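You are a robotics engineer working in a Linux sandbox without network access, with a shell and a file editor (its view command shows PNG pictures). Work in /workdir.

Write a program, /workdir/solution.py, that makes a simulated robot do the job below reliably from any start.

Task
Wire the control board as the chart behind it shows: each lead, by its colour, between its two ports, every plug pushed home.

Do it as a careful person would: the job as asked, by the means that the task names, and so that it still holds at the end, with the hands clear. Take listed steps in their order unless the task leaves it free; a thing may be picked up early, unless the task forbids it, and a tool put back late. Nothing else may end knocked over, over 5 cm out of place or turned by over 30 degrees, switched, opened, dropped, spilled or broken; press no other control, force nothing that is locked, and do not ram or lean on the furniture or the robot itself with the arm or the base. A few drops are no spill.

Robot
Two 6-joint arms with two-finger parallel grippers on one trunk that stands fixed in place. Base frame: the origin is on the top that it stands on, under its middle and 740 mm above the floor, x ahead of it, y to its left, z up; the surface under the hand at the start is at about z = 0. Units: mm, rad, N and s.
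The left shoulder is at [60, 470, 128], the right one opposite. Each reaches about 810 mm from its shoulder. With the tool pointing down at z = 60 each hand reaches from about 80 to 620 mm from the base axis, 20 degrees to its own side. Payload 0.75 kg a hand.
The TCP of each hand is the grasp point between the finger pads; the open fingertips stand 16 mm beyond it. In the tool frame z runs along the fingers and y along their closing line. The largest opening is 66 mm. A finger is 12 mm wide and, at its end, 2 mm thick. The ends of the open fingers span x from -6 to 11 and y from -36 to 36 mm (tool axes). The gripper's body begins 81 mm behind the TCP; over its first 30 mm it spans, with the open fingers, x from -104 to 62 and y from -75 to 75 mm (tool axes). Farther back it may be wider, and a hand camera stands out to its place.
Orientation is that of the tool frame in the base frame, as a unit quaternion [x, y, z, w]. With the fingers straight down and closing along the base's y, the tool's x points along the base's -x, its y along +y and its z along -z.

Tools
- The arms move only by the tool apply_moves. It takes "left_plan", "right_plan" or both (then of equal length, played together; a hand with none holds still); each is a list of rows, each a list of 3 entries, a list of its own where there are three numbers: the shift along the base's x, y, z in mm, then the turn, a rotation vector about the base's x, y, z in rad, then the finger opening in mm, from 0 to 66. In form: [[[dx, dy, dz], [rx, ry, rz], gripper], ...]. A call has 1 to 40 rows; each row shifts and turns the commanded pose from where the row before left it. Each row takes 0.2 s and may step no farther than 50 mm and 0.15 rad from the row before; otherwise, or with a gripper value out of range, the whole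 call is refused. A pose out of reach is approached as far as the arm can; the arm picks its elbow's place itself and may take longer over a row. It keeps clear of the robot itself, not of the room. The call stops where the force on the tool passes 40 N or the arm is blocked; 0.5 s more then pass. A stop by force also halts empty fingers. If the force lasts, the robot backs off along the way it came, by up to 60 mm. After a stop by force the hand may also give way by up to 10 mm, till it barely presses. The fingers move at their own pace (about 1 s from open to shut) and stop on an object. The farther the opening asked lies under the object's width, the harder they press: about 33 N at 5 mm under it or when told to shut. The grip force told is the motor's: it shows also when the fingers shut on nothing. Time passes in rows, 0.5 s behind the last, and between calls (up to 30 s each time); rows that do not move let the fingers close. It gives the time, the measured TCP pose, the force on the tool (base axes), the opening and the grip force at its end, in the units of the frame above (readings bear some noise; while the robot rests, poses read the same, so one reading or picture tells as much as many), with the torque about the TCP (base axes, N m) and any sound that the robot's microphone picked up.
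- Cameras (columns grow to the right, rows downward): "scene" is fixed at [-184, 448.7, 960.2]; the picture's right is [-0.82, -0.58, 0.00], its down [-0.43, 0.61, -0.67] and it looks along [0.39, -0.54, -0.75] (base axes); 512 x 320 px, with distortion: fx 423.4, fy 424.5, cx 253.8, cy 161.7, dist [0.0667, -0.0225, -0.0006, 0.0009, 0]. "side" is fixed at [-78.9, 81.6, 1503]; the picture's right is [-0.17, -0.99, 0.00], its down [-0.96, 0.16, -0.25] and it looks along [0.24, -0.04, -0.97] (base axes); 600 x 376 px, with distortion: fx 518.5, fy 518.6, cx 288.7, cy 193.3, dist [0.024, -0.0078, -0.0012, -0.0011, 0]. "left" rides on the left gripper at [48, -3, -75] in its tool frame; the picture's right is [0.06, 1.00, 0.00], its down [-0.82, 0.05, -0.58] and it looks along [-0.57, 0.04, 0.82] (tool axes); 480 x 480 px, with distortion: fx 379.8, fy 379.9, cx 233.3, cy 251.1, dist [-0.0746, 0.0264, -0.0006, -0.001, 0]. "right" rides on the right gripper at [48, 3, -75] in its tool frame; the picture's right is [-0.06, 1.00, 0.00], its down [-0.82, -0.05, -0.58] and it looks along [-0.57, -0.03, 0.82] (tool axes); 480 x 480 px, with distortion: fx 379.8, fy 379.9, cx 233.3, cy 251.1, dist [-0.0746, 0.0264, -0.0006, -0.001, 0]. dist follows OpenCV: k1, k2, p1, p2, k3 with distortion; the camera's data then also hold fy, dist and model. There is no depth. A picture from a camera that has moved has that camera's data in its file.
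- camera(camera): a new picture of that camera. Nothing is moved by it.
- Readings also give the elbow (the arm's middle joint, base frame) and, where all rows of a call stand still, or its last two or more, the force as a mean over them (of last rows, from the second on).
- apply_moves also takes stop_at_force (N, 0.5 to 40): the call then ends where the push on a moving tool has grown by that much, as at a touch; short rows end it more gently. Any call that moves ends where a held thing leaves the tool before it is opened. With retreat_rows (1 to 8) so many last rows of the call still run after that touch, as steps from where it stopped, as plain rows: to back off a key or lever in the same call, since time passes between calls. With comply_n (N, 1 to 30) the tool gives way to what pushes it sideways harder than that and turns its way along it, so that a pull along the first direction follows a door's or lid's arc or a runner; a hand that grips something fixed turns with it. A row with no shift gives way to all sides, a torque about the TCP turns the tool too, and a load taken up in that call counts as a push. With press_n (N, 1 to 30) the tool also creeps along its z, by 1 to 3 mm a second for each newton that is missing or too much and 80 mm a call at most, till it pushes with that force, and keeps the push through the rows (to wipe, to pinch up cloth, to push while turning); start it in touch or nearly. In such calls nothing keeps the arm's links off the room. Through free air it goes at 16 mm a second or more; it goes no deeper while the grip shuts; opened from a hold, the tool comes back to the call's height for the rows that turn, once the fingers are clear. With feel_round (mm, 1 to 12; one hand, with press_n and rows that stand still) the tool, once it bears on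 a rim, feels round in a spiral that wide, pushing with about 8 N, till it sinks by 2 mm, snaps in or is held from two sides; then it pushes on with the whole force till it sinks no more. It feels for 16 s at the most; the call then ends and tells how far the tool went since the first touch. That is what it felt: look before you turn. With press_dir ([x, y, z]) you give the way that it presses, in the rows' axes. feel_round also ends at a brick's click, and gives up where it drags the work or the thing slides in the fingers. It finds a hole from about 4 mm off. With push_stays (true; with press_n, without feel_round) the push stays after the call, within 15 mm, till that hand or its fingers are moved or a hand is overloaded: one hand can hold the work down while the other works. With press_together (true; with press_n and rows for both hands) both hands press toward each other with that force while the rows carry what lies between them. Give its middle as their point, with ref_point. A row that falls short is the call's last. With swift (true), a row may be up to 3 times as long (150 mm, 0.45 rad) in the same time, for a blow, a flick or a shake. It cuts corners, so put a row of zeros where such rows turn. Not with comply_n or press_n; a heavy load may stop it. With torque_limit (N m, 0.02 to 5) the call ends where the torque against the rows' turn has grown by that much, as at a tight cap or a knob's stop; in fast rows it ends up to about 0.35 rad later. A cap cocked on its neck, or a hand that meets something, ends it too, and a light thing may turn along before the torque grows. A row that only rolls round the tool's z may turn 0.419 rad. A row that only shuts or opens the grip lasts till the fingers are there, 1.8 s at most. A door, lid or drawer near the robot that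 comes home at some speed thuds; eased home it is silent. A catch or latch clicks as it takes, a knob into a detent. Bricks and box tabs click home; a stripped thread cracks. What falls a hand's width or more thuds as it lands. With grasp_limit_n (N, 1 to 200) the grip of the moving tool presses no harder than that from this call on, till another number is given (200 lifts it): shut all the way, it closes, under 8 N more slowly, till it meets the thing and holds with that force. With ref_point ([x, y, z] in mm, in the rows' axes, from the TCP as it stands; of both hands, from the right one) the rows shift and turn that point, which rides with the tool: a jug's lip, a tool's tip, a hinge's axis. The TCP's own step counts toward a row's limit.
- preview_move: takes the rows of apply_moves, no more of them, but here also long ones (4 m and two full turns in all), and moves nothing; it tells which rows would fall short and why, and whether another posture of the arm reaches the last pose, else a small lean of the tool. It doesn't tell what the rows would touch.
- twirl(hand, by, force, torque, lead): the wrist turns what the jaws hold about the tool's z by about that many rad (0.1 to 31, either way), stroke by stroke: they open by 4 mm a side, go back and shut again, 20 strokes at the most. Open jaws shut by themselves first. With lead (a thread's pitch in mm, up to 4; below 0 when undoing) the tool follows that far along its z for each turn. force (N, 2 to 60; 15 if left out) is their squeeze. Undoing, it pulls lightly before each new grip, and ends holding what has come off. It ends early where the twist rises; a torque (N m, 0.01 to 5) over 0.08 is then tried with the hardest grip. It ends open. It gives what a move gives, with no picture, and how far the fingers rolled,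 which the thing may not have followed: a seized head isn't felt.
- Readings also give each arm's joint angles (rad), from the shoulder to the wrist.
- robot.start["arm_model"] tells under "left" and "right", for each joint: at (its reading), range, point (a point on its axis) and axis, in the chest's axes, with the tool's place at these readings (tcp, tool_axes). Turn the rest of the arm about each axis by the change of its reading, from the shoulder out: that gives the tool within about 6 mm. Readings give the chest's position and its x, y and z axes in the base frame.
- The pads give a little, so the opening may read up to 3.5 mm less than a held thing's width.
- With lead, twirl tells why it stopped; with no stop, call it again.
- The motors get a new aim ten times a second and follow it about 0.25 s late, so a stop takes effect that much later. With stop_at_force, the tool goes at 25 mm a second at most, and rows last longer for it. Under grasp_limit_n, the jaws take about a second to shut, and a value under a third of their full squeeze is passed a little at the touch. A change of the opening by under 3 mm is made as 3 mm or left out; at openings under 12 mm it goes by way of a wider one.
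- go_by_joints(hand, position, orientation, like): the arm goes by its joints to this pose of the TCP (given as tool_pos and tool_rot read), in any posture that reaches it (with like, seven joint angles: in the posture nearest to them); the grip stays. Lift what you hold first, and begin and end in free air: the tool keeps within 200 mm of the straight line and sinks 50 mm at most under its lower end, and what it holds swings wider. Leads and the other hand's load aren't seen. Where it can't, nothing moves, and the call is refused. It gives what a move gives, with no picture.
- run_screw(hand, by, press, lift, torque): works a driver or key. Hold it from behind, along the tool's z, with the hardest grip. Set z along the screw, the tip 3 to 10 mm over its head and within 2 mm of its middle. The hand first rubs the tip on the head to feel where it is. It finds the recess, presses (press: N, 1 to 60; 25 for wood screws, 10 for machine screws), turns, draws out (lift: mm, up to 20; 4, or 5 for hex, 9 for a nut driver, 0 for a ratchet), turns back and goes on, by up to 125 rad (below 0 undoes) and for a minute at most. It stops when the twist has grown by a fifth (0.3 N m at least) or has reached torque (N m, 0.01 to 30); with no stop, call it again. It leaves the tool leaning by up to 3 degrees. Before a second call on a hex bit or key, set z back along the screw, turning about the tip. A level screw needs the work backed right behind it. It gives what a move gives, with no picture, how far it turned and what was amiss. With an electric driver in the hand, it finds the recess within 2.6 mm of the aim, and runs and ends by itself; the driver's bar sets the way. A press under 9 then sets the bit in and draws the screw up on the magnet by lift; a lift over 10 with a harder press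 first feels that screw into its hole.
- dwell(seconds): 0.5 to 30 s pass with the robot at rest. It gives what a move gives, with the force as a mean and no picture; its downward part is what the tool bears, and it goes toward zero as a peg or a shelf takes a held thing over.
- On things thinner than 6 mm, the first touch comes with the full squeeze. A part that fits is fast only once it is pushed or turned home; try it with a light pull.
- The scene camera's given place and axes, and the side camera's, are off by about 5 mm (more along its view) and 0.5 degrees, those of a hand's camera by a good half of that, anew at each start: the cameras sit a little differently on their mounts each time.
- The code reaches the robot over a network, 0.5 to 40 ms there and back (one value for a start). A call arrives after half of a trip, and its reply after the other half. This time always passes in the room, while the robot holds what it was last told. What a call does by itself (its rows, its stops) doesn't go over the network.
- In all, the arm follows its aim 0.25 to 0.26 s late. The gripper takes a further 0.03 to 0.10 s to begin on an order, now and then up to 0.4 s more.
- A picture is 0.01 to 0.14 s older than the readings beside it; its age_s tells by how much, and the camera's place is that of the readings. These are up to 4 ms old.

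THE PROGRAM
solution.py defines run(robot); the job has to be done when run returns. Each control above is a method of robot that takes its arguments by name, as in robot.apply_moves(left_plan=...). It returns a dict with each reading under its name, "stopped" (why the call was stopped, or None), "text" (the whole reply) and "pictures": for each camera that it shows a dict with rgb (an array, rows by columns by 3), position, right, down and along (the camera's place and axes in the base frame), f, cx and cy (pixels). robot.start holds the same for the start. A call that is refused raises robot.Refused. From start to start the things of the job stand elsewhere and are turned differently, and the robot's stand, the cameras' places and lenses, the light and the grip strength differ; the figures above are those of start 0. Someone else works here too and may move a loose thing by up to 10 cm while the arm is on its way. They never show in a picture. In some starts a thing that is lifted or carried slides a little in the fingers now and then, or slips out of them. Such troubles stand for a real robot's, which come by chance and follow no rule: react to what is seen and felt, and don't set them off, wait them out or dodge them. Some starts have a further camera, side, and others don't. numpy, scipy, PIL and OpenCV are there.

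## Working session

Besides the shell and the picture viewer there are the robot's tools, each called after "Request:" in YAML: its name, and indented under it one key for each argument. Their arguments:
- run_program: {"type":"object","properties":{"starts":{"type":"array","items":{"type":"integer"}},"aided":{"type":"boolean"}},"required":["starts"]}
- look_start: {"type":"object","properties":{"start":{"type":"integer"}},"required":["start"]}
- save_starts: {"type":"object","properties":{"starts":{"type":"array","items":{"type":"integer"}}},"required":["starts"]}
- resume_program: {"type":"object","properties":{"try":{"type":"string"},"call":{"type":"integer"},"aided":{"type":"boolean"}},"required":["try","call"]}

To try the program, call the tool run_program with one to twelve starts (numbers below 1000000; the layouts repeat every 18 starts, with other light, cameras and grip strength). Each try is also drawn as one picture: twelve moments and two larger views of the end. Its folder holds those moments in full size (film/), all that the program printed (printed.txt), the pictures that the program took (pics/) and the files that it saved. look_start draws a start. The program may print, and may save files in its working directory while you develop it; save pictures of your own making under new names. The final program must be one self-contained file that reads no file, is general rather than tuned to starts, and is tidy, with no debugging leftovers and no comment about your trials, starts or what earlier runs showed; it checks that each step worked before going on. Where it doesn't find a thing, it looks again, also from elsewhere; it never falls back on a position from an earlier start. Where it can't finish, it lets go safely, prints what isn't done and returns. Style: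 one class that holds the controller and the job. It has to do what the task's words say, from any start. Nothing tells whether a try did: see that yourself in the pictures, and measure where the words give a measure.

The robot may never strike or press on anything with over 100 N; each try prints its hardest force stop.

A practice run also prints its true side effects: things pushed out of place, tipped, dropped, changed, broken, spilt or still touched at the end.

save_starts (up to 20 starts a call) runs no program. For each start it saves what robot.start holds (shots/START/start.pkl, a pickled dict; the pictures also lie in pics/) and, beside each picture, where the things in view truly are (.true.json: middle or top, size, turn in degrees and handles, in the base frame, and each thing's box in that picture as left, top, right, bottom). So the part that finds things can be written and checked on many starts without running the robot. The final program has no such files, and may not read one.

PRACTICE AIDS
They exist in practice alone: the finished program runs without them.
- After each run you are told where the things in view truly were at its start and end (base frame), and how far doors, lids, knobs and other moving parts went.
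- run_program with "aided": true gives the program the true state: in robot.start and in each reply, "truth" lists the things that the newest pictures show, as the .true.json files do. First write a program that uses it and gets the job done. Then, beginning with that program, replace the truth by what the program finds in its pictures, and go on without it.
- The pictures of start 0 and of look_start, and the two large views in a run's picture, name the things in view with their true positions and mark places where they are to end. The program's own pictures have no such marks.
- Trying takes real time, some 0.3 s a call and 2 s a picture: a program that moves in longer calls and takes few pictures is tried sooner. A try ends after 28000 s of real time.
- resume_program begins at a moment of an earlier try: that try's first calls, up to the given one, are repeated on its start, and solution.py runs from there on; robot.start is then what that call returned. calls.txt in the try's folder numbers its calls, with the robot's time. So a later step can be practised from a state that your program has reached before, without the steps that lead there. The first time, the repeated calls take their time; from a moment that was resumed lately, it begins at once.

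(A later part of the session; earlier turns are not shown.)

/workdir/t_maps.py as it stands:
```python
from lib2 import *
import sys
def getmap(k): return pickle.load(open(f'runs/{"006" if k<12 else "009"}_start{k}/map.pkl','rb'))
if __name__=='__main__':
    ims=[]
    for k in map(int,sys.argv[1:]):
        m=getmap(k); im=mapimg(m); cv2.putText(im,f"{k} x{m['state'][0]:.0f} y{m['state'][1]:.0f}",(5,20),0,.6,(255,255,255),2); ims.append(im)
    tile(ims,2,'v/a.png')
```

```bash
cd /workdir && cat src/d_look.py src/e_hand.py
```

```text
    # ------------------------------------------------------------------------ travelling

    def reaches(self, hand, target):
        """Joint readings for a pose, if the arm can take it without strain."""
        shoulder, side = self.arm[hand]["point"][0], 1 if hand == "left" else -1
        wrist = apply(target, (0, 0, -200))
        waist = np.arctan2(wrist[1] - shoulder[1], wrist[0] - shoulder[0])
        if np.hypot(*wrist[:2]) < 170 or np.hypot(*apply(target, (-104, 0, -95))[:2]) < 85:
            return None
        q = self.joints_for(hand, target, np.array([-side * waist, 0.2, 1.5, 0.0, 1.3,
                                                    -side * wrap(waist - heading(target) + np.pi)]))
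        return q if q is not None and self.strain(hand, q) < 0 else None

    def swing(self, hand, target):
        """Joint readings evenly between the arm's posture and that for target, if the hand stays up on the way."""
        start, end = self.q[hand], self.reaches(hand, target)
        if end is None:
            return None
        path = list(np.linspace(start, end, 2 + int(np.max(np.abs(end - start) / [0.04, 0.04, 0.05, 0.08, 0.06, 0.08])))[1:])
        floor = min(self.hand_pose(hand)[2, 3], target[2, 3], 90) - 3
        return path if all(self.modelled(hand, q)[2, 3] > floor for q in path) else None

    def travel(self, hand, target, height=110.0, rest=1):
        """Goes to a pose by way of a safe height, after the other hand has made room."""
        other = HANDS[hand == "left"]
        if target is not self.resting[hand] and not self.park(other):
            return False
        start = self.hand_pose(hand)
        rise, above = (raised(end, max(height - end[2, 3], 0)) for end in (start, target))
        middle = flat(*(self.arm[hand]["point"][0][:2] * [1, 0.55] + [270, 0]), max(height, 160), 0) @ downward()
        for stations in ([rise, above], [rise, pose(middle[:3, :3], (rise[:3, 3] + above[:3, 3]) / 2), above],
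                         [rise, middle, above], [raised(start, 30), middle, raised(target, 30)]):
            path = self.route(hand, stations + [target], start, self.q[hand])
            if path is not None:
                return self.follow(hand, path, rest)
        for station in (self.resting[hand], above):
            path = self.swing(hand, station)
            if path is None or not self.follow(hand, path):
                return False
        return self.go(hand, target, rest=rest)

    def park(self, hand):
        def parked():
            return np.linalg.norm(gap(self.hand_pose(hand), self.resting[hand])[:3]) < 60

        if not parked():
            self.travel(hand, self.resting[hand], rest=0)
        return parked()

    # ------------------------------------------------------------------------ finding the board

    def viewpoint(self, hand, point, distance, yaw, lean, row=110):
        """The hand's pose from which a point shows in the middle of the given row of its picture."""
        sight = np.array([0, (row - 250) / 380, 1])
        ahead = apply(self.mount[hand], distance * sight / np.linalg.norm(sight))
        return flat(*point, yaw) @ downward(lean) @ pose(shift=-ahead)

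    def nearer_hand(self, point):
        return min(HANDS, key=lambda hand: np.linalg.norm(self.arm[hand]["point"][0][:2] - point[:2]))

    def learn_mount(self, hand, views):
        mount = find_mount(views, self.given_mount[hand])
        if mount is not None:
            self.mount[hand] = mount
            for view in views:
                view["free"] = free_of_fingers(view, mount, view["opening"])
                view["eye"] = self.modelled(hand, view["q"]) @ mount
        return mount is not None

    def find_board(self):
        """Looks from one place after the other till the board's ports and labels are made out."""
        for x, y in ((330, -150), (330, 150), (230, -200), (230, 200), (430, -300), (430, 300)):
            hand, views = self.nearer_hand(np.array([x, y])), []
            for aside, yaw in ((-40, 12), (40, -12), (0, 0)):
                if self.travel(hand, flat(x + aside / 2, y + aside, 230, yaw * DEG) @ downward(), rest=2):
                    views.append(self.snap(hand))
            if len(views) < 3 or not self.learn_mount(hand, views):
                continue
            for view in views[::-1]:
                for place in spot_board(view):
                    self.state[:4] = place
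                    if self.register(view, coarse=True, least=12):
                        self.located = True
                        return hand
        return None

    def calibrate(self, hand):
        """Learns an arm's errors from pictures of the board taken in different postures."""
        side = 1 if hand == "left" else -1
        shoulder = apply(inverse(self.board()), self.arm[hand]["point"][0])[1]
        middle = side * np.clip(side * shoulder - 280, 60, 250)
        good = 0
        for stage in (((0, 270, 0, -5), (40, 230, 25, 10), (-40, 230, -25, 5)),
                      ((30, 170, -30, 15), (-30, 170, 30, 0), (0, 135, 0, 12), (0, 260, -15 * side, 25))):
            views = []
            for aside, distance, yaw, lean in stage:
                point = apply(self.board(), (0, middle + side * aside, PORT_Z))
                target = self.viewpoint(hand, point, distance, self.state[3] + yaw * DEG, lean * DEG, 230)
                if self.reaches(hand, target) is not None and self.travel(hand, target, rest=2):
                    views.append(self.snap(hand))
            if not good and (not views or not self.learn_mount(hand, views)):
                return False
            good += sum(bool(self.register(view, coarse=True, least=8)) for view in views)
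            if not good:
                return False
        return good >= 3

    # ------------------------------------------------------------------------ the map of the bench

    def chart_bench(self, view, steepest=0.95):
        """Enters a picture into the map wherever it is newer, or looks down more steeply."""
        pixels, shown, slant = overhead(view, MAP_X, MAP_Y, 6.0)
        better = shown & (slant < steepest) & (slant < self.slant)
        self.tone[better], self.slant[better] = sample(view["tone"], pixels)[better], slant[better]

    def forget(self):
        """Lets new pictures replace what the map holds."""
        self.slant[np.isfinite(self.slant)] = 9.0

    def overlook(self, point, distance=330.0):
        """Takes a picture of the bench round a point, with whichever hand gets there."""
        first = self.nearer_hand(point)
        for lean, row in ((-18, 150), (-8, 150), (0, 190), (10, 220)):
            for hand in (first, HANDS[first == "left"]):
                for yaw in np.array([0, 45, 90, 135, -45, -90, 170]) * (-DEG if hand == "left" else DEG):
                    target = self.viewpoint(hand, (*point[:2], 0), distance, yaw, lean * DEG, row)
                    if self.reaches(hand, target) is not None:
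                        self.grip[hand] = OPEN
                        if self.travel(hand, target, rest=2):
                            view = self.snap(hand)
                            self.chart_bench(view)
                            return view
        return None

    def survey(self, wanted):
        """Takes new pictures till they cover the wanted cells of the map."""
        self.forget()
        cells, wanted = CELLS[::5, ::5], (wanted & self.bench)[::5, ::5]
        point = self.hand_pose(self.busy)[:3, 3]
        for _ in range(16):
            unseen = cv2.GaussianBlur((wanted & (self.slant[::5, ::5] > 1)).astype(np.float32), (0, 0), 10)
            if unseen.max() < 0.1:
                break
            worth = unseen * wanted / (1 + np.linalg.norm(cells - point, axis=-1) / 2000)
            point = cells[np.unravel_index(worth.argmax(), worth.shape)]
            self.overlook(point)
            wanted = wanted & (np.linalg.norm(cells - point, axis=-1) > 45)

    def lay_out_bench(self):
        """Marks the cells of the map that lie before the board and clear of the robot."""
        self.bench = (apply(inverse(self.board()), CELLS)[..., 0] < -LIP - 2) & (CELLS[..., 0] > 20) & ~around((0, 0), 60)
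        for hand in HANDS:
            self.bench &= ~around(self.arm[hand]["point"][0], 105)

    def strip(self, depth, reach):
        """The cells up to so far before the board, and so far to either side of its middle."""
        x, y, _ = np.moveaxis(apply(inverse(self.board()), CELLS), -1, 0)
        return (x > -depth) & (np.abs(y) < reach)

    def lead_map(self, colour):
        """Where the map shows a lead's colour on the bench."""
        return (likeness(self.tone, colour) * self.bench).astype(np.float32)

    def erase(self, colour):
        """Takes a lead off the map; gives the cells where it was."""
        cells = widened(self.lead_map(colour) > 0.3, 3)
        self.tone[cells], self.slant[cells] = 0, np.inf
        return cells

    # ------------------------------------------------------------------------ seeing a plug from close by

    def see_lying(self, view, colour, plug, doubt):
        """A lying plug's pose from a close picture, or None; doubt is how far it may be from where it was."""
        height = girth(colour)[1]
        expected = inverse(view["eye"]) @ plug
        steps = np.linspace(-1, 1, 11)
        guess, _ = search_plug(view, expected, colour, grid([0], [0], steps[1::2] * 2 * doubt * DEG),
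                               grid(np.linspace(-2, 2, 21) * doubt, steps * doubt * 0.6, [0]))
        loose, share = fit_plug(view, guess, colour, spread(3, 3, 4, 8, 6, 4), guess)
        seen = view["eye"] @ loose
        middle, eye = body_middle(seen), view["eye"][:3, 3]
        say('   lying', round(share, 2), np.r_[middle[2] - height / 2, np.degrees(np.arcsin(seen[2, :2]))], (inverse(plug) @ seen)[:2, 3]); note(plug=loose, col=colour, stage='lying')  #D
        if abs(middle[2] - height / 2) < 2.5 and abs(seen[2, 0]) < 0.08:
            middle = eye + (middle - eye) * (eye[2] - height / 2) / (eye[2] - middle[2])
            level = inverse(view["eye"]) @ flat(*middle, heading(seen)) @ pose(shift=-MIDDLE)
            seen = view["eye"] @ fit_plug(view, level, colour, spread(3, 3, 0.3, 0.3, 0.3, 4), level)[0]
        return seen if share > 0.45 else None

    def see_held(self, view, colour, held):
        """The held plug's pose in the hand's frame, or None where the picture doesn't show it there."""
        mount = self.mount[view["hand"]]
        expected = inverse(mount) @ held
        guess, _ = search_plug(view, expected, colour, grid([0], np.arange(-16, 17, 2) * DEG, [0]),
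                               grid([-1, 0, 1], [0], [-0.5, 0, 0.5]))
        seen, share = fit_plug(view, expected, colour, about_pads(spread(1, 0.3, 0.4, 0.7, 5, 0.7)), guess)
        if share < 0.75:
            guess, _ = search_plug(view, expected, colour, grid([0], np.arange(-36, 37, 4) * DEG, [0]),
                                   grid(np.arange(-10, 10.1, 0.8), [0], np.arange(-7, 4.1, 1.2)))
            slipped, more = fit_plug(view, guess, colour, spread(3, 0.3, 2, 0.7, 5, 0.7), guess)
            if more > share + 0.1:
                seen, share = slipped, more
        say('   held', round(share, 2), degs(offset(inverse(expected) @ seen))); note(plug=seen, col=colour, stage='held')  #D
        return mount @ seen if share > 0.4 else None

    def see_plugged(self, hand, port):
        """How far the plug in a port stands out from being home, or None where there is no such plug."""
        colour = self.plugged[port]
        for aside in (0, 20, -20):
            self.grip[hand] = 30
            self.travel(hand, raised(self.socket(port) @ flat(0, 0, 0, aside * DEG) @ usual_grip(colour), 45), 0, 1)
            view = dict(self.snap(hand), plugged=True)
            if not self.register(view) and not self.register(view, coarse=True):
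                continue
            expected = inverse(view["eye"]) @ self.socket(port)
            guess, _ = search_plug(view, expected, colour, np.zeros((1, 3)), grid(np.arange(-11, 2, 0.7), *[(-1, 0, 1)] * 2))
            seen, share = fit_plug(view, expected, colour, spread(6, 0.5, 0.3, 1, 1.5, 1.5), guess)
            say('   plugged', port, round(share, 2), degs(offset(inverse(expected) @ seen))); note(plug=seen, col=colour, stage='plugged')  #D
            if share > 0.55:
                return -(inverse(expected) @ seen)[0, 3]
        return None

    # ------------------------------------------------------------------------ taking and putting down

    def hover(self, hand, target):
        """Enters a picture from a little above a grip into the map."""
        self.grip[hand] = 40
        if not self.travel(hand, raised(target, 50), rest=2):
            return None
        view = self.snap(hand)
        self.forget()
        self.chart_bench(view, 1.2)
        return view

    def settle(self, hand, target, tries):
        """Goes to a pose nearby and corrects what friction leaves; False if the hand comes down on something."""
        for _ in range(tries):
            moved = self.go(hand, target, pace=10, rest=1)
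            miss = gap(target, self.hand_pose(hand))[:3]
            if not moved or (miss[2] > 2 and self.reply[hand + "_force"][2] > 8):
                say('   blocked', miss, self.reply[hand + '_force'])  #D
                return False
            if np.linalg.norm(miss) < 0.8:
                break
        return True

    def let_go(self, hand):
        """Takes the load off the fingers, opens them and rises."""
        if self.grip[hand] == 0:
            self.follow(hand, [self.q[hand]])
            self.set_grip(hand, 26)
        self.go(hand, raised(self.hand_pose(hand), 45))

    def pick(self, hand, colour, plug):
        """Takes a lying plug by its sides and lifts it; gives its pose in the hand's frame, or None."""
        (width, height), grip = girth(colour), usual_grip(colour)
        self.grip[hand] = width + 9
        for over, tries in ((18, 1), (7, 1), (0, 3)):
            if not self.settle(hand, raised(flat(*plug[:2, 3], height / 2, heading(plug)) @ grip, over), tries):
                return None
            if over != 7:
                seen = self.see_lying(self.snap(hand), colour, plug, 2.5)
                plug = plug if seen is None else seen
        shift = offset(grip @ inverse(self.hand_pose(hand)) @ plug) * [1, 0, 1, 0, 1, 0]
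        opening = self.set_grip(hand, 0)
        say('   gripped', opening, degs(shift))  #D
        if not width - 2.7 < opening < width + 1:
            return None
        self.go(hand, raised(self.hand_pose(hand), 30), rest=1)
        return self.see_held(self.snap(hand), colour, inverse(grip) @ nudge(shift))

    def put_back(self, hand, stations):
        """Carries what the hand still holds back along the stations, and lets go of it at the first."""
        if self.holds(hand):
            nearest = np.argmin([np.linalg.norm(gap(self.hand_pose(hand), station)[:3]) for station in stations])
            self.go(hand, *stations[nearest::-1])
        self.let_go(hand)

    # ------------------------------------------------------------------------ plugging in

    def socket(self, port, out=0.0, up=0.0):
        """The pose of a plug that is home in a port, or so far before and above that."""
        return self.board() @ pose(shift=(-out, PORTS[port][0], PORT_Z + up))

    def nose_place(self, hand, nose, port):
        """Where a point of the hand is from a port's mouth, in the board's axes, and how the joints shift it."""
        T, J = forward(self.arm[hand], self.q[hand])
        mouth = inverse(self.socket(port))
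        return apply(mouth @ self.hand_pose(hand), nose), mouth[:3, :3] @ (J[:3] + np.cross(J[3:].T, T[:3, :3] @ nose).T)

    def creep(self, hand, nose, port, place):
        """A short, fine move of the nose; the wrist's joints, which move in jerks, stay as they are."""
        at, J = self.nose_place(hand, nose, port)
        self.follow(hand, [self.q[hand] + np.r_[np.linalg.solve(J[:, :3], place - at), 0, 0, 0]], rest=1)
        return self.nose_place(hand, nose, port)[0] - place

    def push(self, hand, nose, port, length, place):
        """Pushes the nose along the port's axis with a growing force, till it snaps home or proves to be on the face.

        Gives how deep it went.
        """
        unloaded, lag = self.aim[hand] - self.slack[hand] - self.q[hand], self.slack[hand][:3]
        wrist, lift, snaps = self.aim[hand][3:], 0.0, self.snaps
        at, J = self.nose_place(hand, nose, port)
        for force in range(0, 29, 4):
            lift += 0.5 * (place[2] - at[2]) * (force > 0)
            way = np.clip(length + 0.7 - at[0], 0.5, 2.5), (place[1] - at[1]) * (at[0] < -0.8), place[2] - at[2] + lift
            aim = np.r_[self.q[hand][:3] + unloaded[:3] + lag + np.linalg.solve(J[:, :3], way), wrist]
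            aim += J[0] / 1000 * force / STIFFNESS
            free = self.send(hand, [(self.aim[hand] + aim) / 2, aim, aim])
            at, J = self.nose_place(hand, nose, port)
            say('   push', force, at, self.reply[hand + '_force'])  #D
            if not free:
                break
            self.slack[hand] = aim - self.q[hand] - unloaded
            if self.snaps > snaps or (force >= 8 and at[0] < min(force / 4 - 1.2, 3)) or at[0] > length + 3:
                break
        return length if self.snaps > snaps else at[0]

    def insert(self, hand, colour, held, port):
        """Brings the held plug into a port; False if it sits badly in the fingers or finds no way in."""
        length = nose_length(colour)
        for aside, up in ((0, 0), (0, 0), (0, 0.9), (0, -0.9), (1, 0), (-1, 0), (0, 1.8), (0, -1.8)):
            if not self.go(hand, self.socket(port, length + 35, 5) @ inverse(held), pace=15, rest=1) and not self.holds(hand):
                return False
            view = self.snap(hand)
            marks = self.register(view) or self.register(view, coarse=True)
            held = self.see_held(view, colour, held)
            if held is None or not sits_well(held, colour):
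                return False
            if not marks or not all(self.go(hand, self.socket(port, length + out) @ inverse(held), pace=10, rest=rest)
                                    for out, rest in ((20, 0), (11, 1))):
                continue
            marks = self.register(self.snap(hand))
            nose, place = apply(held, (length, 0, 0)), np.array([-1.5, aside, up])
            for _ in range(2):
                miss = self.creep(hand, nose, port, place)
                say('   crept', marks, miss)  #D
                if np.abs(miss[1:]).max() < 1.2:
                    break
            if self.push(hand, nose, port, length, place) > 3:
                return True
            self.go(hand, self.socket(port, length + 8) @ inverse(held), pace=12)
        return False

    def secure(self, hand, port):
        """Looks whether the plug in a port is home, and else takes it anew and pushes it on."""
        colour = self.plugged[port]
        grip = grip_on(girth(colour), ALONG + 2)
        for tries_left in (3, 2, 1, 0):
            out = self.see_plugged(hand, port)
            if out is None:
                del self.plugged[port]
            if out is None or out < 0.8 or not tries_left:
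                return out is not None and out < 0.8
            self.grip[hand] = girth(colour)[0] + 9
            if all(self.settle(hand, raised(self.socket(port, out) @ grip, over), 2) for over in (18, 0)):
                nose = apply(inverse(self.hand_pose(hand)) @ self.socket(port, out), (nose_length(colour), 0, 0))
                self.set_grip(hand, 0)
                self.push(hand, nose, port, nose_length(colour), np.zeros(3))
            self.let_go(hand)
```

```bash
cd /workdir && cat src/f_plan.py src/g_job.py src/x_dev.py
```

```text
    # ------------------------------------------------------------------------ planning

    def free_ports(self, colour):
        return [port for port in self.chart[colour] if port not in self.plugged]

    def take_stock(self):
        """Reads the leads and their loose plugs off the map."""
        self.likes = {colour: self.lead_map(colour) for colour in LEADS}
        self.likes["white"] *= ~widened(self.likes["blue"] > 0.5, 2.5)
        for colour, ports in self.chart.items():
            homes = [self.socket(port)[:3, 3] for port in ports if port in self.plugged]
            spots = spot_plugs(self.likes[colour], LEADS[colour][0]) if len(homes) < 2 else []
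            self.loose[colour] = [plug for _, plug in spots
                                  if all(np.linalg.norm(body_middle(plug) - home) > 50 for home in homes)][:2 - len(homes)]

    def loops(self):
        """The cells of the map that the wired leads hang over or enclose."""
        cells = np.zeros(self.bench.shape, np.float32)
        for colour, ports in self.chart.items():
            if not self.free_ports(colour):
                left, right = (PORTS[port][0] for port in ports)
                radius, depth = max((left - right) / 2 + 10, 48), 168 - 0.37 * (left - right)
                ends = map_pixels(apply(self.board(), [(x, (left + right) / 2, 0) for x in (0, radius - depth)]))
                cv2.line(cells, *np.int32(ends).tolist(), 1.0, int(2 * radius))
        return cells

    def other_leads(self, colour):
        """The cells of the map that are taken by all but this lead."""
        cells = np.max([like for each, like in self.likes.items() if each != colour], 0) > 0.45
        cells &= ~widened(self.likes[colour] > 0.5, 1.5)
        for each, plugs in self.loose.items():
            for plug in plugs:
                nose = apply(plug, (nose_length(each) / 2, 0, 0))
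                cells = cells & ~around(nose, 10) if each == colour else cells | around(nose, 6)
        return cells

    def room(self, colour):
        """How far each cell of the map is from all that is in the way of this lead."""
        cells = self.other_leads(colour) | (self.loops() > 0.5) | ~(self.bench & self.strip(450, 520))
        for point in self.shunned[colour]:
            cells |= around(point, 6)
        return room_from(cells)

    def urgency(self, colour):
        """Lowest for the lead to go on with: one half wired, else one that lies on top and near the board."""
        if not self.loose[colour]:
            return 1000 * (len(self.free_ports(colour)) - 1) + 100 * self.tries[colour]
        cable = np.array([T[:3, 3] for plug in self.loose[colour] for T in [plug] + follow_cable(self.likes[colour], plug)])
        hidden = read_map(self.likes[colour], cable) < 0.4
        covered = np.sum(hidden & (read_map(self.other_leads(colour).astype(np.float32), cable) > 0.5))
        distance = -np.mean(apply(inverse(self.board()), cable)[:, 0])
        return (distance + 100 * min(covered, 3) if len(self.free_ports(colour)) == 2 else -300) + 100 * self.tries[colour]

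    def clear_of_board(self, target, width):
        """Whether fingers that open round a thing of this width stay off the modules."""
        flare = apply(inverse(self.board()) @ target, grid((-16, 20), np.array([-1, 1]) * (width / 2 + 29.5), [-32]))
        return bool(np.all((flare[:, 0] < -1) | (np.abs(flare[:, 1]) > BOARD_END)))

    def can_turn(self, hand, start, end, turn):
        """Whether the arm reaches two poses, and its wrist can turn from one to the other by about so much."""
        first = self.reaches(hand, start)
        last = None if first is None else self.reaches(hand, end)
        if last is None:
            return False
        return abs((last[5] - last[0] - first[5] + first[0]) * (1 if hand == "left" else -1) - turn) < np.pi

    def turn_home(self, plug, other, port, taken=None):
        """The turn that points a plug at its port without winding up the cable; taken is the other plug's port."""
        way = wrap(bearing(other[:3, 3], plug[:3, 3]) - self.state[3])
        if taken is not None:
            way = wrap(way - np.pi) + (np.pi if port < taken else -np.pi)
        return -way - wrap(heading(plug) - self.state[3] - way)

    def carriers(self, colour, plug, port, turn):
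        """The hands that can take a lying plug and bring it to a port."""
        grip = usual_grip(colour)
        if not self.clear_of_board(plug @ grip, girth(colour)[0]):
            return []
        return [hand for hand in HANDS if self.can_turn(hand, plug @ grip, self.socket(port) @ grip, turn)]

    def awkwardness(self, colour, plug, port, taken, room):
        """What speaks against leaving a lead's second plug in a place."""
        turn = self.turn_home(plug, self.socket(taken), port, taken)
        tight = 35 - read_map(room, apply(plug, [(0, 0, 0), MIDDLE, (-BODY, 0, 0)])).min()
        return 2 * max(tight, 0) + 12 * abs(turn) + 45 * (not self.carriers(colour, plug, port, turn))

    def other_end(self, colour, plug):
        """The pose of a lead's other plug, and its port if it is plugged in."""
        for port in self.chart[colour]:
            if port in self.plugged:
                return self.socket(port), port
        others = [other for other in self.loose[colour] if other is not plug]
        return others[0] if others else bent(plug, 0, CABLE + BODY), None

    def wirings(self, colour, room):
        """Ways to bring a loose plug to a port: cost, hand, plug, port, its stations, and where the other plug will lie."""
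        loops, grip, free = self.loops(), usual_grip(colour), self.free_ports(colour)
        for plug, port in itertools.product(self.loose[colour], free):
            other, taken = self.other_end(colour, plug)
            turn = self.turn_home(plug, other, port, taken)
            hands = self.carriers(colour, plug, port, turn)
            if not hands or not fingers_fit(room, plug @ pose(shift=(5 - ALONG, 0, 0)), girth(colour)[0]):
                continue
            start = flat(*plug[:2, 3], CARRY, heading(plug))
            end = self.socket(port, nose_length(colour) + 35, CARRY - PORT_Z)[:3, 3]
            aside = apply(inverse(self.board()), plug[:3, 3])[1]
            tugs = [apply(self.board(), (x, np.clip(aside + y, -340, 340), CARRY))
                    for x in (-200, -290) for y in (-150, -75, 0, 75, 150)] if taken is None else []
            for stops in [[]] + [[tug] for tug in tugs if read_map(self.bench.astype(np.float32), tug)[0]]:
                stations = [start] + [T for stop in stops for T in glide(start, stop, 0)]
                stations += glide(stations[-1], end, turn)
                points = np.array([start[:3, 3], *stops, end])
                cost, tail = 0.04 * np.linalg.norm(np.diff(points, axis=0), axis=1).sum(), other
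                if taken is None:
                    dragged = trail([*points, self.socket(port, 40)[:3, 3]], body_middle(other), loops)
                    if dragged is None:
                        continue
                    root = self.socket(port, 50)[:3, 3]
                    way = self.state[3] + np.pi + np.clip(wrap(bearing(root, dragged[0]) - self.state[3] - np.pi), -1.55, 1.55)
                    length = max(np.linalg.norm((dragged[0] - root)[:2]), TRAIL[0])
                    tail = flat(*root[:2], plug[2, 3], way) @ pose(shift=(length, 0, 0) - MIDDLE)
                    crossed = np.sin(bearing(other[:3, 3], plug[:3, 3]) - self.state[3]) * (1 if port == free[1] else -1)
                    cost += 60 * dragged[1] + 120 * max(crossed, 0)
                    cost += self.awkwardness(colour, tail, sum(free) - port, port, room)
                for hand in hands:
                    stretch = np.linalg.norm(self.arm[hand]["point"][0][:2] - points[[0, -1], :2], axis=1) @ (0.02, 0.05)
                    yield cost + stretch, hand, plug, port, stations, tail

    def shifts(self, colour, room):
        """Ways to lay a loose plug in a better place, by its body or its cable: cost, hand, the place to hold,
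        the size of that, the grip, the stations of that place, and where the plug will lie."""
        for plug in self.loose[colour]:
            other, taken = self.other_end(colour, plug)
            holds = [(BODY / 2, plug @ pose(shift=MIDDLE), girth(colour))]
            holds += [(BODY + STEP * (k + 1), T, (THICK, THICK))
                      for k, T in enumerate(follow_cable(self.likes[colour], plug)) if 4 <= k < 40 and k % 2]
            holds = [(back, T, size) for back, T, size in holds
                     if fingers_fit(room, T, size[0]) and read_map(self.likes[colour], T[:3, 3])[0] > 0.4][:8]
            for bend in np.arange(-100, 101, 20) * DEG:
                goal = bent(other, bend, CABLE + BODY - 10)
                goal = flat(*goal[:2, 3], plug[2, 3], heading(goal))
                if np.linalg.norm(gap(plug, goal) * [1, 1, 1, 70, 70, 70]) < 45 or not self.may_lie(goal):
                    continue
                cost = 0.05 * np.linalg.norm(goal[:3, 3] - plug[:3, 3])
                if taken is None:
                    cost += 2 * max(35 - read_map(room, body_middle(goal))[0], 0)
                    cost += 70 * (not any(self.carriers(colour, goal, port, self.turn_home(goal, other, port))
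                                          for port in self.free_ports(colour)))
                else:
                    cost += self.awkwardness(colour, goal, self.free_ports(colour)[0], taken, room)
                for (back, hold, size), hand, flip, tilt in itertools.product(holds, HANDS, (0, np.pi), (0, 20, -20)):
                    place = bent(other, bend, CABLE + BODY - 10 - back)
                    start = raised(hold, 42)
                    stations = [start] + glide(start, np.r_[place[:2, 3], start[2, 3]], wrap(heading(place) - heading(hold)))
                    grip = flat(0, 0, 0, flip) @ grip_on(size, 5, LEAN, tilt * DEG)
                    yield cost + 0.4 * back + abs(tilt) + flip, hand, hold, size, grip, stations, goal

    def may_lie(self, plug):
        """Whether a place is on the open bench before the board."""
        x, y, _ = apply(inverse(self.board()), plug[:3, 3])
        return x < -50 and abs(y) < BOARD_END + 40 and plug[0, 3] > 70 and read_map(self.bench.astype(np.float32), plug[:3, 3])[0] > 0

    def feasible(self, hand, poses):
        """Whether the arm can go through all these poses."""
        q = self.reaches(hand, poses[0])
        return q is not None and self.route(hand, poses[1:], poses[0], q, 60) is not None

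    # ------------------------------------------------------------------------ the job

    def wire(self, colour, hand, plug, port, stations, tail):
        """Takes a plug, carries it to its port and pushes it home."""
        grip, width = usual_grip(colour), girth(colour)[0]
        view = self.hover(hand, plug @ grip)
        self.take_stock()
        near = [T for T in self.loose[colour] if np.linalg.norm(body_middle(T) - body_middle(plug)) < 25]
        if view is not None and not near:
            say('  not there')  #D
            return
        if view is not None and np.cos(heading(near[0]) - heading(plug)) > 0.8:
            plug = near[0]
        seen = None if view is None else self.see_lying(view, colour, plug, 5)
        if seen is None or not fingers_fit(self.room(colour), seen @ pose(shift=(5 - ALONG, 0, 0)), width - 2):
            say('  not takeable', seen is None)  #D
            self.shunned[colour].append(body_middle(plug))
            return
        held = self.pick(hand, colour, seen)
        if held is None or not sits_well(held, colour):
            self.shunned[colour].append(body_middle(seen))
            self.put_back(hand, [raised(seen @ grip, 2)])
            return
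        self.shunned[colour].clear()
        self.erase(colour)
        stations = [T @ grip for T in [raised(seen, 2)] + stations]
        if self.go(hand, *stations[1:]) and self.insert(hand, colour, held, port):
            self.let_go(hand)
            self.plugged[port] = colour
            if self.secure(hand, port):
                self.whereabouts[colour], self.tries[colour] = around(body_middle(tail), 80), 0
        else:
            self.put_back(hand, stations)

    def shift(self, colour, hand, hold, size, grip, stations, goal):
        """Takes a lead by a plug or by its cable, and lays that end down elsewhere."""
        view = self.hover(hand, hold @ grip)
        across = np.arange(-size[0] / 2 - 8, size[0] / 2 + 8.1, 0.5)
        profile = read_map(self.lead_map(colour), apply(hold, grid((-4, 0, 4), across, [0]))).reshape(3, -1).mean(0)
        self.shunned[colour].append(hold[:3, 3])
        if view is None or profile.sum() < size[0]:
            say('  no cable', profile.sum())  #D
            return
        target = hold @ pose(shift=(0, profile @ across / profile.sum(), 0)) @ grip
        self.grip[hand] = size[0] + 9
        if all(self.settle(hand, raised(target, over), tries) for over, tries in ((18, 1), (7, 1), (0, 3))):
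            opening = self.set_grip(hand, 0)
            say('  pinched', opening)  #D
            if 1.5 < opening < size[0] + 2:
                self.shunned[colour].clear()
                self.erase(colour)
                stations = [T @ grip for T in stations + [raised(stations[-1], -39)]]
                if self.go(hand, *stations, pace=18):
                    self.whereabouts[colour] |= around(goal[:3, 3], 80)
                else:
                    self.put_back(hand, [raised(target, 3)] + stations[:-1])
                    return
        self.let_go(hand)

    def look_for(self, colour):
        """Looks where a lead should be, and ever farther round that, till all its loose plugs are found."""
        near = self.whereabouts.get(colour, self.likes[colour] > 0.5)
        for wanted in (widened(near, 20), widened(near, 130), self.strip(400, 520)):
            self.survey(wanted)
            self.take_stock()
            if len(self.loose[colour]) == len(self.free_ports(colour)):
                break

    def advance(self, colour):
        """One step on with a lead: a plug into its port if that can be done, else into a better place."""
        self.look_for(colour)
        self.tries[colour] += 1
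        self.whereabouts[colour] = widened(self.likes[colour] > 0.5, 40)
        room, grip = self.room(colour), usual_grip(colour)
        say('LEAD', colour, [degs(offset(inverse(self.board()) @ T))[[0, 1, 5]] for T in self.loose[colour]], 't', self.reply['t']); dump(self)  #D
        for cost, hand, plug, port, stations, tail in sorted(self.wirings(colour, room), key=lambda way: way[0]):
            if self.feasible(hand, [T @ grip for T in [plug] + stations + [self.socket(port, 40), self.socket(port)]]):
                say(' WIRE', round(cost), hand, port, apply(inverse(self.board()), [T[:3, 3] for T in [plug] + stations[4:-4] + [tail]])[:, :2].ravel())  #D
                return self.wire(colour, hand, plug, port, stations, tail)
        for cost, hand, hold, size, grip, stations, goal in sorted(self.shifts(colour, room), key=lambda way: way[0]):
            turn = wrap(heading(stations[-1]) - heading(hold))
            if (self.clear_of_board(hold @ grip, size[0]) and self.can_turn(hand, hold @ grip, stations[-1] @ grip, turn)
                    and self.feasible(hand, [T @ grip for T in [hold] + stations + [raised(stations[-1], -39)]])):
                say(' SHIFT', round(cost), hand, size, apply(inverse(self.board()), [hold[:3, 3], stations[-1][:3, 3], goal[:3, 3]])[:, :2].ravel())  #D
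                return self.shift(colour, hand, hold, size, grip, stations, goal)
        say(' NO WAY')  #D
        self.shunned[colour].clear()
        return None

    def wire_all(self):
        while True:
            open_leads = [colour for colour in self.chart if self.free_ports(colour) and self.tries[colour] < 8]
            if not open_leads:
                return
            self.take_stock()
            say('ORDER', {c: round(self.urgency(c)) for c in open_leads})  #D
            self.advance(min(open_leads, key=self.urgency))

    def check_all(self):
        """Looks at each plug once more and pushes home what has come loose; True if all are home."""
        good = 0
        for port in sorted(self.plugged):
            target = self.socket(port) @ usual_grip(self.plugged[port])
            hands = [hand for hand in HANDS if self.reaches(hand, target) is not None]
            good += bool(hands) and self.secure(self.busy if self.busy in hands else hands[0], port)
        return good == 2 * len(self.chart)

    def prepare(self):
        """Finds the board, calibrates the arms and reads the chart; gives what went wrong, if anything."""
        for hand in HANDS:
            self.park(hand)
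        first = self.find_board()
        if first is None:
            return "the board wasn't found"
        for hand in (first, HANDS[first == "left"]):
            if not self.calibrate(hand) and not self.calibrate(hand):
                return f"the {hand} hand's camera couldn't make out the board"
        self.lay_out_bench()
        self.chart = {"red": (0, 1), "blue": (2, 4), "white": (3, 5), "orange": (6, 8), "yellow": (7, 9), "green": (10, 11)}
        return None

    def run(self):
        trouble = self.prepare()
        if trouble is None:
            self.survey(self.strip(330, 420))
            for _ in range(3):
                self.wire_all()
                if self.check_all():
                    break
            else:
                trouble = "not wired: " + ", ".join(colour for colour in self.chart if self.free_ports(colour))
        for hand in (self.busy, HANDS[self.busy == "left"]):
            self.let_go(hand)
            self.park(hand)
        print("All leads are wired." if trouble is None else "Not done: " + trouble)


import pickle as _pickle, time as _time
np.set_printoptions(suppress=True, linewidth=220, precision=1)
_out = open('out.txt', 'w', buffering=1)
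class Tap:
    """development only: records every call"""
    def __init__(self, robot):
        self._r = robot; self.start = robot.start; self.Refused = robot.Refused; self.log = [('start', {}, self.slim(robot.start))]; self.truth = robot.start.get('truth'); Tap.me = self
    def slim(self, r):
        r = dict(r); r['pictures'] = {c: dict(p, rgb=cv2.imencode('.png', p['rgb'])[1]) for c, p in r.get('pictures', {}).items()}; return r
    def __getattr__(self, name):
        def call(**kw):
            r = getattr(self._r, name)(**kw); self.log.append((name, kw, self.slim(r)))
            if r.get('truth'): self.truth = r['truth']
            t = [l for l in r['text'].split('\n') if not l.startswith(('left_', 'right_', 'chest', 't:', 'left joints allow', 'right joints allow', 'stops so far', 'hardest', 'taken', 'picture'))]
            t = ' '.join(t)
            for a, b in (('the commanded pose is now the measured one', ''), ('(the readings are from after the stop)', ''), ('tool went since the first touch', 'went'), ('it sank and bears again, or is held from two sides', 'sank'), ('hand out of reach, approached as far as the arm can', 'OOR'), ('the force on the tool passed its limit', 'FORCE'), ('stopped in row', 'row')): t = t.replace(a, b)
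            if t and name != 'camera': say('      !!', t[:160])
            return r
        return call
    def save(self): _pickle.dump(self.log, open('log.pkl', 'wb'))
def say(*a): print(f'[{len(Tap.me.log)-1}]', *a, file=_out)
def degs(z): return np.r_[z[:3], np.degrees(z[3:])]
def note(**kw): Tap.me.log[-1][2].setdefault('note', {}).update(kw)
def tplug(name, near):
    c = [t for t in Tap.me.truth or [] if t['name'] == name + ' plug']
    if not c: return np.eye(4), 0
    t = min(c, key=lambda t: np.hypot(*(np.array(t['centre'][:2]) - near[:2])))
    return flat(*t['centre'], (t['yaw'] + 90) * DEG) @ pose(shift=(t['size'][2] / 2 - SHAPES[LEADS[name][0]]['nose'][0], 0, 0)), t['tilt']
_snap = Wiring.snap
def _snap2(self, h):
    v = _snap(self, h); note(eye=v['eye'], mount=self.mount[h], board=self.board(), state=self.state.copy(), aim=self.aim[h].copy()); return v
Wiring.snap = _snap2
MAPS = []
def dump(w):
    MAPS.append(dict(i=len(Tap.me.log) - 1, tone=np.int8(np.clip(w.tone * 40, -127, 127)), seen=np.isfinite(w.slant), state=w.state.copy(), plugged=dict(w.plugged), shunned={k: list(v) for k, v in w.shunned.items()}))
def run(robot):
    import gzip, traceback
    tap = Tap(robot)
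    try:
        w = Wiring(tap); w.run(); say('END t', w.reply['t'], 'snaps', w.snaps, sorted(w.plugged))
        w.forget(); w.survey(w.strip(130, 280)); dump(w)
        for h in HANDS: w.park(h)
    except Exception as e:
        say('CRASH', traceback.format_exc()); print('crash', repr(e)[:100])
    tap.save()
    with gzip.open('maps.pkl.gz', 'wb', 1) as f: _pickle.dump(MAPS, f)
```

```bash
cd /workdir && ls && cat lib2.py sm.sh lg.sh build.sh && cat t_plan2.py && ls tries* | head -50
```

```text
__pycache__
ba0.pkl
ba0.py
ba1.pkl
ba1.py
ba2.pkl
ba2.py
base.py
build.sh
fitk.py
kin.py
lg.sh
lib.py
lib2.py
mont.py
pics
runs
shots
sm.sh
solution.py
src
src_012
src_014
start0
t_band.py
t_close.py
t_col.py
t_det.py
t_dims.py
t_dims2.py
t_dims3.py
t_fric.py
t_fric2.py
t_fric3.py
t_h.py
t_held.py
t_k.py
t_maps.py
t_mark.py
t_mock.py
t_plan.py
t_plan2.py
t_plug.py
t_plugged.py
t_push.py
t_reach.py
t_shift.py
t_spot.py
v
vis0.py
import pickle,cv2,numpy as np,sys
from lib import tile,zoom
np.set_printoptions(suppress=True,linewidth=220,precision=2)
G={'say':lambda *a:None,'note':lambda **k:None,'dump':lambda w:None}
exec(''.join(open('/workdir/src/'+f).read() for f in ('a_geom.py','b_plug.py','c_ctrl.py','d_look.py','e_hand.py','f_plan.py','g_job.py')),G); globals().update(G)
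def degs(z): return np.r_[z[:3], np.degrees(z[3:])]
def load(run):
    L=pickle.load(open(f'/workdir/runs/{run}/log.pkl','rb')); return L
def dec(p): return dict(p,rgb=cv2.imdecode(p['rgb'],1))
def viewat(L,i):
    name,kw,r=L[i]; h=kw['camera']; v=dec(r['pictures'][h]); v['hand']=h
    j=i
    while h+'_gripper_width' not in L[j][2]: j-=1
    v['rd']=L[j][2]; v['opening']=v['rd'][h+'_gripper_width']; v['truth']=r.get('truth')
    g=cv2.GaussianBlur(v['rgb'].astype(np.float32),(0,0),.7); v['root']=np.sqrt(g); v['log']=np.log(g+12); v['tone']=(np.log(g+4)-find_wood(v['rgb'])).astype(np.float32)
    return v
def mount0(st,h): return inverse(pose(Rotation.from_quat(st[h+'_tool_rot']).as_matrix(),st[h+'_tool_pos']))@camera_pose(st['pictures'][h])
def overlay(v,T,col,s=4,found=None,half=90):
    o=outline(v,T,LEADS[col][0],2.0); c=np.clip(o[:,3:5].mean(0).astype(int),half,480-half); x0,y0=c-half
    im=zoom(v['rgb'],s,(x0,y0,x0+2*half,y0+2*half))
    for p in o[:,3:5]: cv2.circle(im,tuple(np.int32((p-[x0,y0]+.5)*s)),1,(0,255,255),-1)
    if found is not None:
        for p in found[:,3:5]: cv2.circle(im,tuple(np.int32((p-[x0,y0]+.5)*s)),2,(255,0,255),1)
    return im
def mapimg(m,x0=-340,x1=60,y0=-470,y1=430):
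    B=flat(*m['state'][:4]); xs=np.arange(x1,x0,-1.); ys=np.arange(y1,y0,-1.)
    P=apply(B,np.stack([*np.meshgrid(xs,ys,indexing='ij'),np.zeros((len(xs),len(ys)))],-1))
    px=np.stack([P[...,1]-MAP_Y[0],P[...,0]-MAP_X[0]],-1)
    im=np.clip(np.exp(m['tone'].astype(np.float32))*np.array(WOOD),0,255); im[~np.isfinite(m['slant'])]=0
    return sample(im,px).astype(np.uint8)
def noted(L,i):
    v=viewat(L,i); n=L[i][2].get('note',{}); v.update(n); v['free']=free_of_fingers(v,n['mount'],v['opening']); return v
def show(run,idx,out='v/a.png',cols=4,s=2,half=110,rois=True):
    L=load(run); ims=[]
    for i in idx:
        v=noted(L,i)
        if 'plug' in v and rois: im=overlay(v,v['plug'],v['col'],s,find_outline(v,v['plug'],v['col'],2),half)
        else: im=cv2.resize(v['rgb'],(2*half*s,)*2,interpolation=cv2.INTER_AREA)
        cv2.putText(im,f"{i} {v.get('stage','')}",(3,14),0,.5,(255,255,0)); ims.append(im)
    tile(ims,cols,out)
import gzip
def maps(run):
    M=pickle.load(gzip.open(f'/workdir/runs/{run}/maps.pkl.gz'))
    for m in M: m['tone']=m['tone'].astype(np.float32)/40; m['slant']=np.where(m['seen'],.5,np.inf)
    return M
def showmaps(run,idx,out='v/a.png',cols=2,s=1.0,**kw):
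    M=maps(run); ims=[]
    for m in M:
        if idx is None or m['i'] in idx:
            im=mapimg(m,**kw); im=cv2.resize(im,None,fx=s,fy=s,interpolation=cv2.INTER_AREA); cv2.putText(im,f"{run} {m['i']}",(3,14),0,.5,(255,255,0)); ims.append(im)
    if out: tile(ims,cols,out)
    return ims
def wiring_at(run,i):
    st=load(run)[0][2]; st=dict(st,pictures={c:dec(p) for c,p in st['pictures'].items()})
    class R: start=st
    w=Wiring(R); m=[m for m in maps(run) if m['i']==i][0]
    w.state=m['state']; w.located=True; w.lay_out_bench(); w.tone=m['tone']; w.slant=m['slant']; w.plugged=dict(m['plugged']); w.shunned=m['shunned']
    w.chart={"red": (0, 1), "blue": (2, 4), "white": (3, 5), "orange": (6, 8), "yellow": (7, 9), "green": (10, 11)}; w.take_stock(); return w
def ov(run,idx,s=2,half=100,plain=False):
    L=load(run); ims=[]
    for i in idx:
        while L[i][0]!='camera': i-=1
        v=noted(L,i)
        if 'plug' in v and not plain: im=overlay(v,v['plug'],v['col'],s,find_outline(v,v['plug'],v['col'],2),half)
        else: im=cv2.resize(v['rgb'],(2*half*s,)*2,interpolation=cv2.INTER_AREA)
        cv2.putText(im,f"{run[4:]} {i} {v.get('stage','')}",(3,14),0,.5,(255,255,0)); ims.append(im)
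    return ims
#!/bin/bash
# summary of a try's log: one line per step
python3 - "$@" <<'P'
import sys,re
line=''
for l in open(f'runs/{sys.argv[1]}/out.txt'):
    l=re.sub(r'\s+',' ',l.replace('array(','')).strip(); m=re.match(r'\[(\d+)\] (.*)',l)
    if not m: print(l[:150]); continue
    i,t=m.groups()
    t=re.sub(r'-?\d+\.\d*',lambda x:str(round(float(x.group()))) if t.startswith(('LEAD','WIRE','SHIFT')) else x.group(),t)
    if t.startswith('LEAD'): print(line); line=f'[{i}] '+re.sub(r'[\[\],)]','',t[5:]).replace('  ',' '); n=0
    elif t.startswith(('WIRE','SHIFT')): line+=' | '+t.split('[')[0].strip()
    elif t.startswith('push 0'): line+=' P'
    elif t.startswith('plugged'): a=t.replace('[ ','[').split(); line+=f' p{a[1]}:{a[2]}:{a[3][1:]}'
    elif t.startswith(('gripped','pinched')): line+=' g'+t.split()[1]
    elif t.startswith(('not ','no cable','NO WAY','blocked','END','CRASH','!!','*')): line+=' <'+t[:60]+'>'
print(line)
P
#!/bin/bash
awk -F'[][]' -v a=$2 -v b=$3 '$2>=a && $2<=b' runs/$1/out.txt | sed -e 's/array(//g' -e 's/  */ /g' | cut -c1-${4:-100}
#!/bin/sh
cd /workdir && cat src/a_geom.py src/b_plug.py src/c_ctrl.py src/d_look.py src/e_hand.py src/f_plan.py src/g_job.py src/x_dev.py > solution.py && python -m py_compile solution.py
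from t_plan import *
def px(w,p):
    b=apply(inverse(w.board()),np.asarray(p)); return (int(430-b[1]),int(60-b[0]))
def draw(w,im,col,verbose=True):
    room=w.room(col); grip=usual_grip(col); t=time.time(); n=0
    for T in w.loose[col]:
        cv2.arrowedLine(im,px(w,apply(T,(-BODY,0,0))),px(w,T[:3,3]),(0,0,0),1,tipLength=.3)
        for C in follow_cable(w.likes[col],T)[::2]: cv2.circle(im,px(w,C[:3,3]),1,(0,0,0),-1)
    for cost,hand,plug,port,st,tail in sorted(w.wirings(col,room),key=lambda x:x[0]):
        n+=1
        if w.feasible(hand,[T@grip for T in [plug]+st+[w.socket(port,40),w.socket(port)]]):
            cv2.polylines(im,[np.int32([px(w,T[:3,3]) for T in st])],False,(255,0,255) if hand=='left' else (0,255,255),1); cv2.circle(im,px(w,body_middle(tail)),8,(255,255,255),1)
            return f'{col}:{hand[0]}{port} c{cost:.0f} n{n}'
    for cost,hand,hold,size,g,st,goal in sorted(w.shifts(col,room),key=lambda x:x[0]):
        n+=1; turn=wrap(heading(st[-1])-heading(hold))
        if w.clear_of_board(hold@g,size[0]) and w.can_turn(hand,hold@g,st[-1]@g,turn) and w.feasible(hand,[T@g for T in [hold]+st+[raised(st[-1],-39)]]):
            cv2.polylines(im,[np.int32([px(w,T[:3,3]) for T in st])],False,(255,0,0),2); cv2.circle(im,px(w,body_middle(goal)),8,(255,0,0),1)
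            return f'{col}:SHIFT {hand[0]} {size[0]} c{cost:.0f} n{n} {time.time()-t:.1f}s'
    return f'{col}:NOWAY({len(w.loose[col])})'
if __name__=='__main__':
    ims=[]
    for k in map(int,sys.argv[1:]):
        f,w,m=make(k); w.tone=m['tone'].astype(np.float32); w.slant=m['slant'].astype(float); t=time.time(); w.take_stock(); im=mapimg(m).copy()
        order=sorted(w.chart,key=w.urgency); print(k,[(c,round(w.urgency(c))) for c in order])
        print('    ',[draw(w,im,c) for c in order],round(time.time()-t,1)); cv2.putText(im,str(k),(5,20),0,.6,(255,255,255),2); ims.append(im)
    tile(ims,2,'v/a.png')ls: cannot access 'tries*': No such file or directory
```

```bash
cd /workdir && cat t_plan.py && ls runs && ./sm.sh 014_start2 | cut -c1-200 && ./sm.sh 014_start3 | cut -c1-200
```

```text
from lib2 import *
import lib2,time,sys
from t_maps import getmap
class Fake:
    """kinematic stand-in"""
    def __init__(s,st): s.start=st; s.r=dict(st); s.n=0; s.rows=0
    def apply_moves(s,**kw):
        for h in HANDS:
            if h+'_plan' in kw:
                q=np.zeros(7); q[s.w.arm[h]['real']]=s.w.aim[h]; s.r[h+'_joint angles']=q.tolist(); s.r[h+'_gripper_width']=kw[h+'_plan'][-1][2]; s.rows+=len(kw[h+'_plan'])+2.5
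        s.r['stopped']=None; s.r['text']=''; return dict(s.r)
    def camera(s,camera):
        s.n+=1; p=dict(s.start['pictures'][camera]); p['rgb']=np.zeros_like(p['rgb'])+np.uint8(WOOD); return dict(pictures={camera:p})
def make(k):
    st=pickle.load(open(f'shots/{k}/start.pkl','rb')); f=Fake(st); w=Wiring(f); f.w=w; m=getmap(k)
    w.state[:4]=m['state'][:4]; w.located=True; w.lay_out_bench()
    for h in HANDS: w.stiction=lambda h,q:np.zeros(6); w.park(h)
    w.chart={"red": (0, 1), "blue": (2, 4), "white": (3, 5), "orange": (6, 8), "yellow": (7, 9), "green": (10, 11)}
    return f,w,m
if __name__=='__main__':
    ims=[]
    for k in map(int,sys.argv[1:]):
        f,w,m=make(k); t=time.time(); pts=[]; o=w.overlook
        def ov(p,*a):
            v=o(p,*a); pts.append((p,v is not None)); return v
        w.overlook=ov; w.survey(w.strip(330,420))
        print(k,'pics',f.n,'t',f.rows*.2,'cpu',round(time.time()-t,1),'unseen',(w.strip(330,420)&w.bench&(w.slant>1)).sum(),'fails',sum(not g for _,g in pts))
        im=mapimg(dict(state=w.state,tone=w.tone-np.minimum(w.slant,1)[...,None],slant=w.slant))
        for j,(p,g) in enumerate(pts):
            b=apply(inverse(w.board()),p); cv2.putText(im,str(j),(int(430-b[1]),int(60-b[0])),0,.7,(0,255,0) if g else (255,0,0),2)
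        ims.append(cv2.resize(im,None,fx=.5,fy=.5))
    tile(ims,3,'v/a.png')
002_start0
003_start0
003_start3
003_start6
004_start0
004_start6
005_start0
006_start0
006_start1
006_start10
006_start11
006_start2
006_start3
006_start4
006_start5
006_start6
006_start7
006_start8
006_start9
007_start0
008_start2
008_start7
009_start12
009_start13
009_start14
009_start15
009_start16
009_start17
010_start2
010_start3
011_start0
011_start12
011_start14
011_start17
011_start7
012_start0
012_start13
012_start14
012_start17
012_start2
012_start7
013_start0
013_start13
013_start16
013_start2
013_start3
013_start9
014_start0
014_start13
014_start16
014_start2
014_start3
014_start9

[61] orange -71 -92 90 -50 -381 -90 t 117 | WIRE 57 right 6 g11.2 P P <!! heard: snap> p6:1.0:0.2
[106] orange -107 -241 -90 t 173 | SHIFT 59 right (5, 5) g2.7
[132] white -78 378 90 -63 82 -90 t 225 | WIRE 62 left 5 g14.8 P P P P P P P P
[238] orange -191 -182 -108 t 348 | WIRE 35 right 8 g11.2 P <!! heard: snap> p8:0.53:1. p8:0.58:0.6
[272] green -111 -369 -90 -85 -82 66 t 391 | WIRE 132 right 11 g14.8 P <!! heard: snap> p11:0.97:0.7
[304] green -108 -112 42 t 434 | SHIFT 45 right (5, 5) g3.1
[322] green -200 -121 108 t 467 | WIRE 33 right 10 g15.0 P <!! heard: snap> p10:0.92:0.5
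[357] red -119 24 -90 -116 316 84 t 520 | WIRE 52 left 0 g11.2 P <!! heard: snap> p0:0.47:2.2 p0:0.52:1.7 p0:0.5:1.6
[407] white -102 366 102 -61 77 -84 t 596 | WIRE 132 left 3 g15.0 P <!! heard: snap> p3:1.0:0.1
[441] white -46 14 -36 t 645 | WIRE 39 right 5 g14.8 P <!! heard: snap> p5:0.82:0.3
[474] red -143 56 -120 -3 278 0 t 695 | WIRE 136 left 0 <not takeable False>
[481] blue -240 294 90 -234 -1 -90 t 712 | WIRE 67 left 2 g15.0 P <!! heard: snap> p2:1.0:0.2
[514] blue -229 25 -132 t 756 | WIRE 45 left 4 g14.8 P P P P P <!! heard: snap> p4:1.0:-0.1
[593] yellow -188 -293 -72 -291 -26 108 t 842 | WIRE 64 right 9 g14.8 P P P <!! heard: snap> p9:1.0:0.6
[645] yellow -266 -86 144 t 896 | WIRE 40 right 7 g14.8 P <!! heard: snap> p7:1.0:0.6
[679] red -144 54 -120 -3 282 0 t 943 | SHIFT 26 left (5, 5) g0.2
[694] red -143 55 -120 -3 279 0 t 963 | SHIFT 33 left (5, 5) g0.9
[709] red -145 56 -120 -3 280 0 t 985 | SHIFT 39 left (5, 5) g1.2
[722] red -145 56 -120 -3 279 0 t 1005 | SHIFT 45 left (5, 5) g1.7
[736] red -141 52 -120 -4 281 6 t 1029 | WIRE 136 left 0 <not takeable False>
[745] red -141 51 -120 -4 278 6 t 1048 | SHIFT 26 left (5, 5) g0.2 p2:1.0:0.2 p3:1.0:0.2 p4:1.0:-0. p5:0.98:0.1 p6:1.0:0.3 p7:1.0:0.5 p8:0.54:1. p8:0.56:0.6 p9:1.0:0.5 p10:0.95:0.4 p11:0.95:0.7 p2:1.0

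[72] white -67 375 97 -32 82 -83 t 138 | WIRE 134 left 3 <not there>
[79] green -64 -393 -101 -32 -106 79 t 158 | WIRE 115 right 11 g14.9 P <!! heard: snap> p11:0.98:0.2
[109] green -28 -92 49 t 198 | SHIFT 52 right (5, 5) g3.1
[124] orange -68 -270 -47 -70 -36 37 t 228 | SHIFT 30 right (5, 5) g1.9
[142] green -137 -90 85 t 262 | WIRE 29 right 10 g14.9 P <!! heard: snap> p10:0.95:0.7
[201] white -67 374 97 -31 79 -83 t 349 | WIRE 66 left 3 <not there>
[210] blue -232 -58 -83 -283 232 97 t 377 | WIRE 79 right 4 g14.9 P P <!! heard: snap> p4:1.0:0.3
[252] blue -265 156 145 t 426 | WIRE 48 right 2 g14.9 P P <!! heard: snap> <!! row 4 (right hand): FORCE at 40 N ;> p2:0.55:-0.3
[310] white -67 376 97 -32 81 -83 t 518 | SHIFT 79 left (16, 12) g14.9
[325] red -34 298 67 -146 26 -113 t 549 | WIRE 135 left 0 g11.2 P P <!! heard: snap> p0:0.58:1.2
[368] red -174 80 -113 t 604 | WIRE 44 left 1 g11.5 P <!! heard: snap> p1:0.86:0.1
[403] yellow -97 -304 -95 -98 -19 85 t 650 | WIRE 135 right 7 g14.9 P <!! heard: snap> p7:1.0:0.3
[432] yellow -101 -233 -53 t 686 | SHIFT 45 right (5, 5) g1.9
[448] yellow -201 -212 -107 t 715 | WIRE 27 right 9 g14.9 P <!! heard: snap> p9:1.0:0.3
[487] orange -204 59 115 -78 -198 -59 t 766 | WIRE 106 right 6 g11.5 P <!! heard: snap> p6:0.96:0.6
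[518] orange -75 -181 -47 t 806 | SHIFT 74 right (5, 5) g1.2
[533] orange -77 -179 -47 t 830 | SHIFT 80 right (5, 5) g1.6
[547] orange -84 -177 -47 t 854 | SHIFT 67 right (5, 5) g0.3
[560] orange -83 -177 -47 t 876 | SHIFT 76 right (5, 5) g0.6
[575] orange -85 -175 -47 t 899 | SHIFT 83 right (5, 5) g0.6
[590] orange -84 -175 -47 t 920 | SHIFT 92 right (5, 5) g0.9
[605] orange -83 -176 -47 t 941 <NO WAY>
[609] orange -83 -176 -47 t 947 | SHIFT 67 right (5, 5) g0.3
[636] white -118 20 -95 -155 314 109 t 997 | WIRE 75 right 5 g14.9 P <!! heard: snap> p5:0.78:0.1
[666] white -88 200 55 t 1040 | SHIFT 74 right (5, 5) g2.8
[684] white -222 168 133 t 1081 | WIRE 45 right 3 g14.9 P P <!! heard: snap> p3:0.95:0.3 p0:0.61:0.4 p1:0.8:-0. p2:1.0:-1.8 P p2:1.0:0.5 p3:0.98:0.3 p4:1.0:0.2 p5:0.8:0.1 p6:0.96:0.5 p7:1.0:0.3 p9:1.0
```

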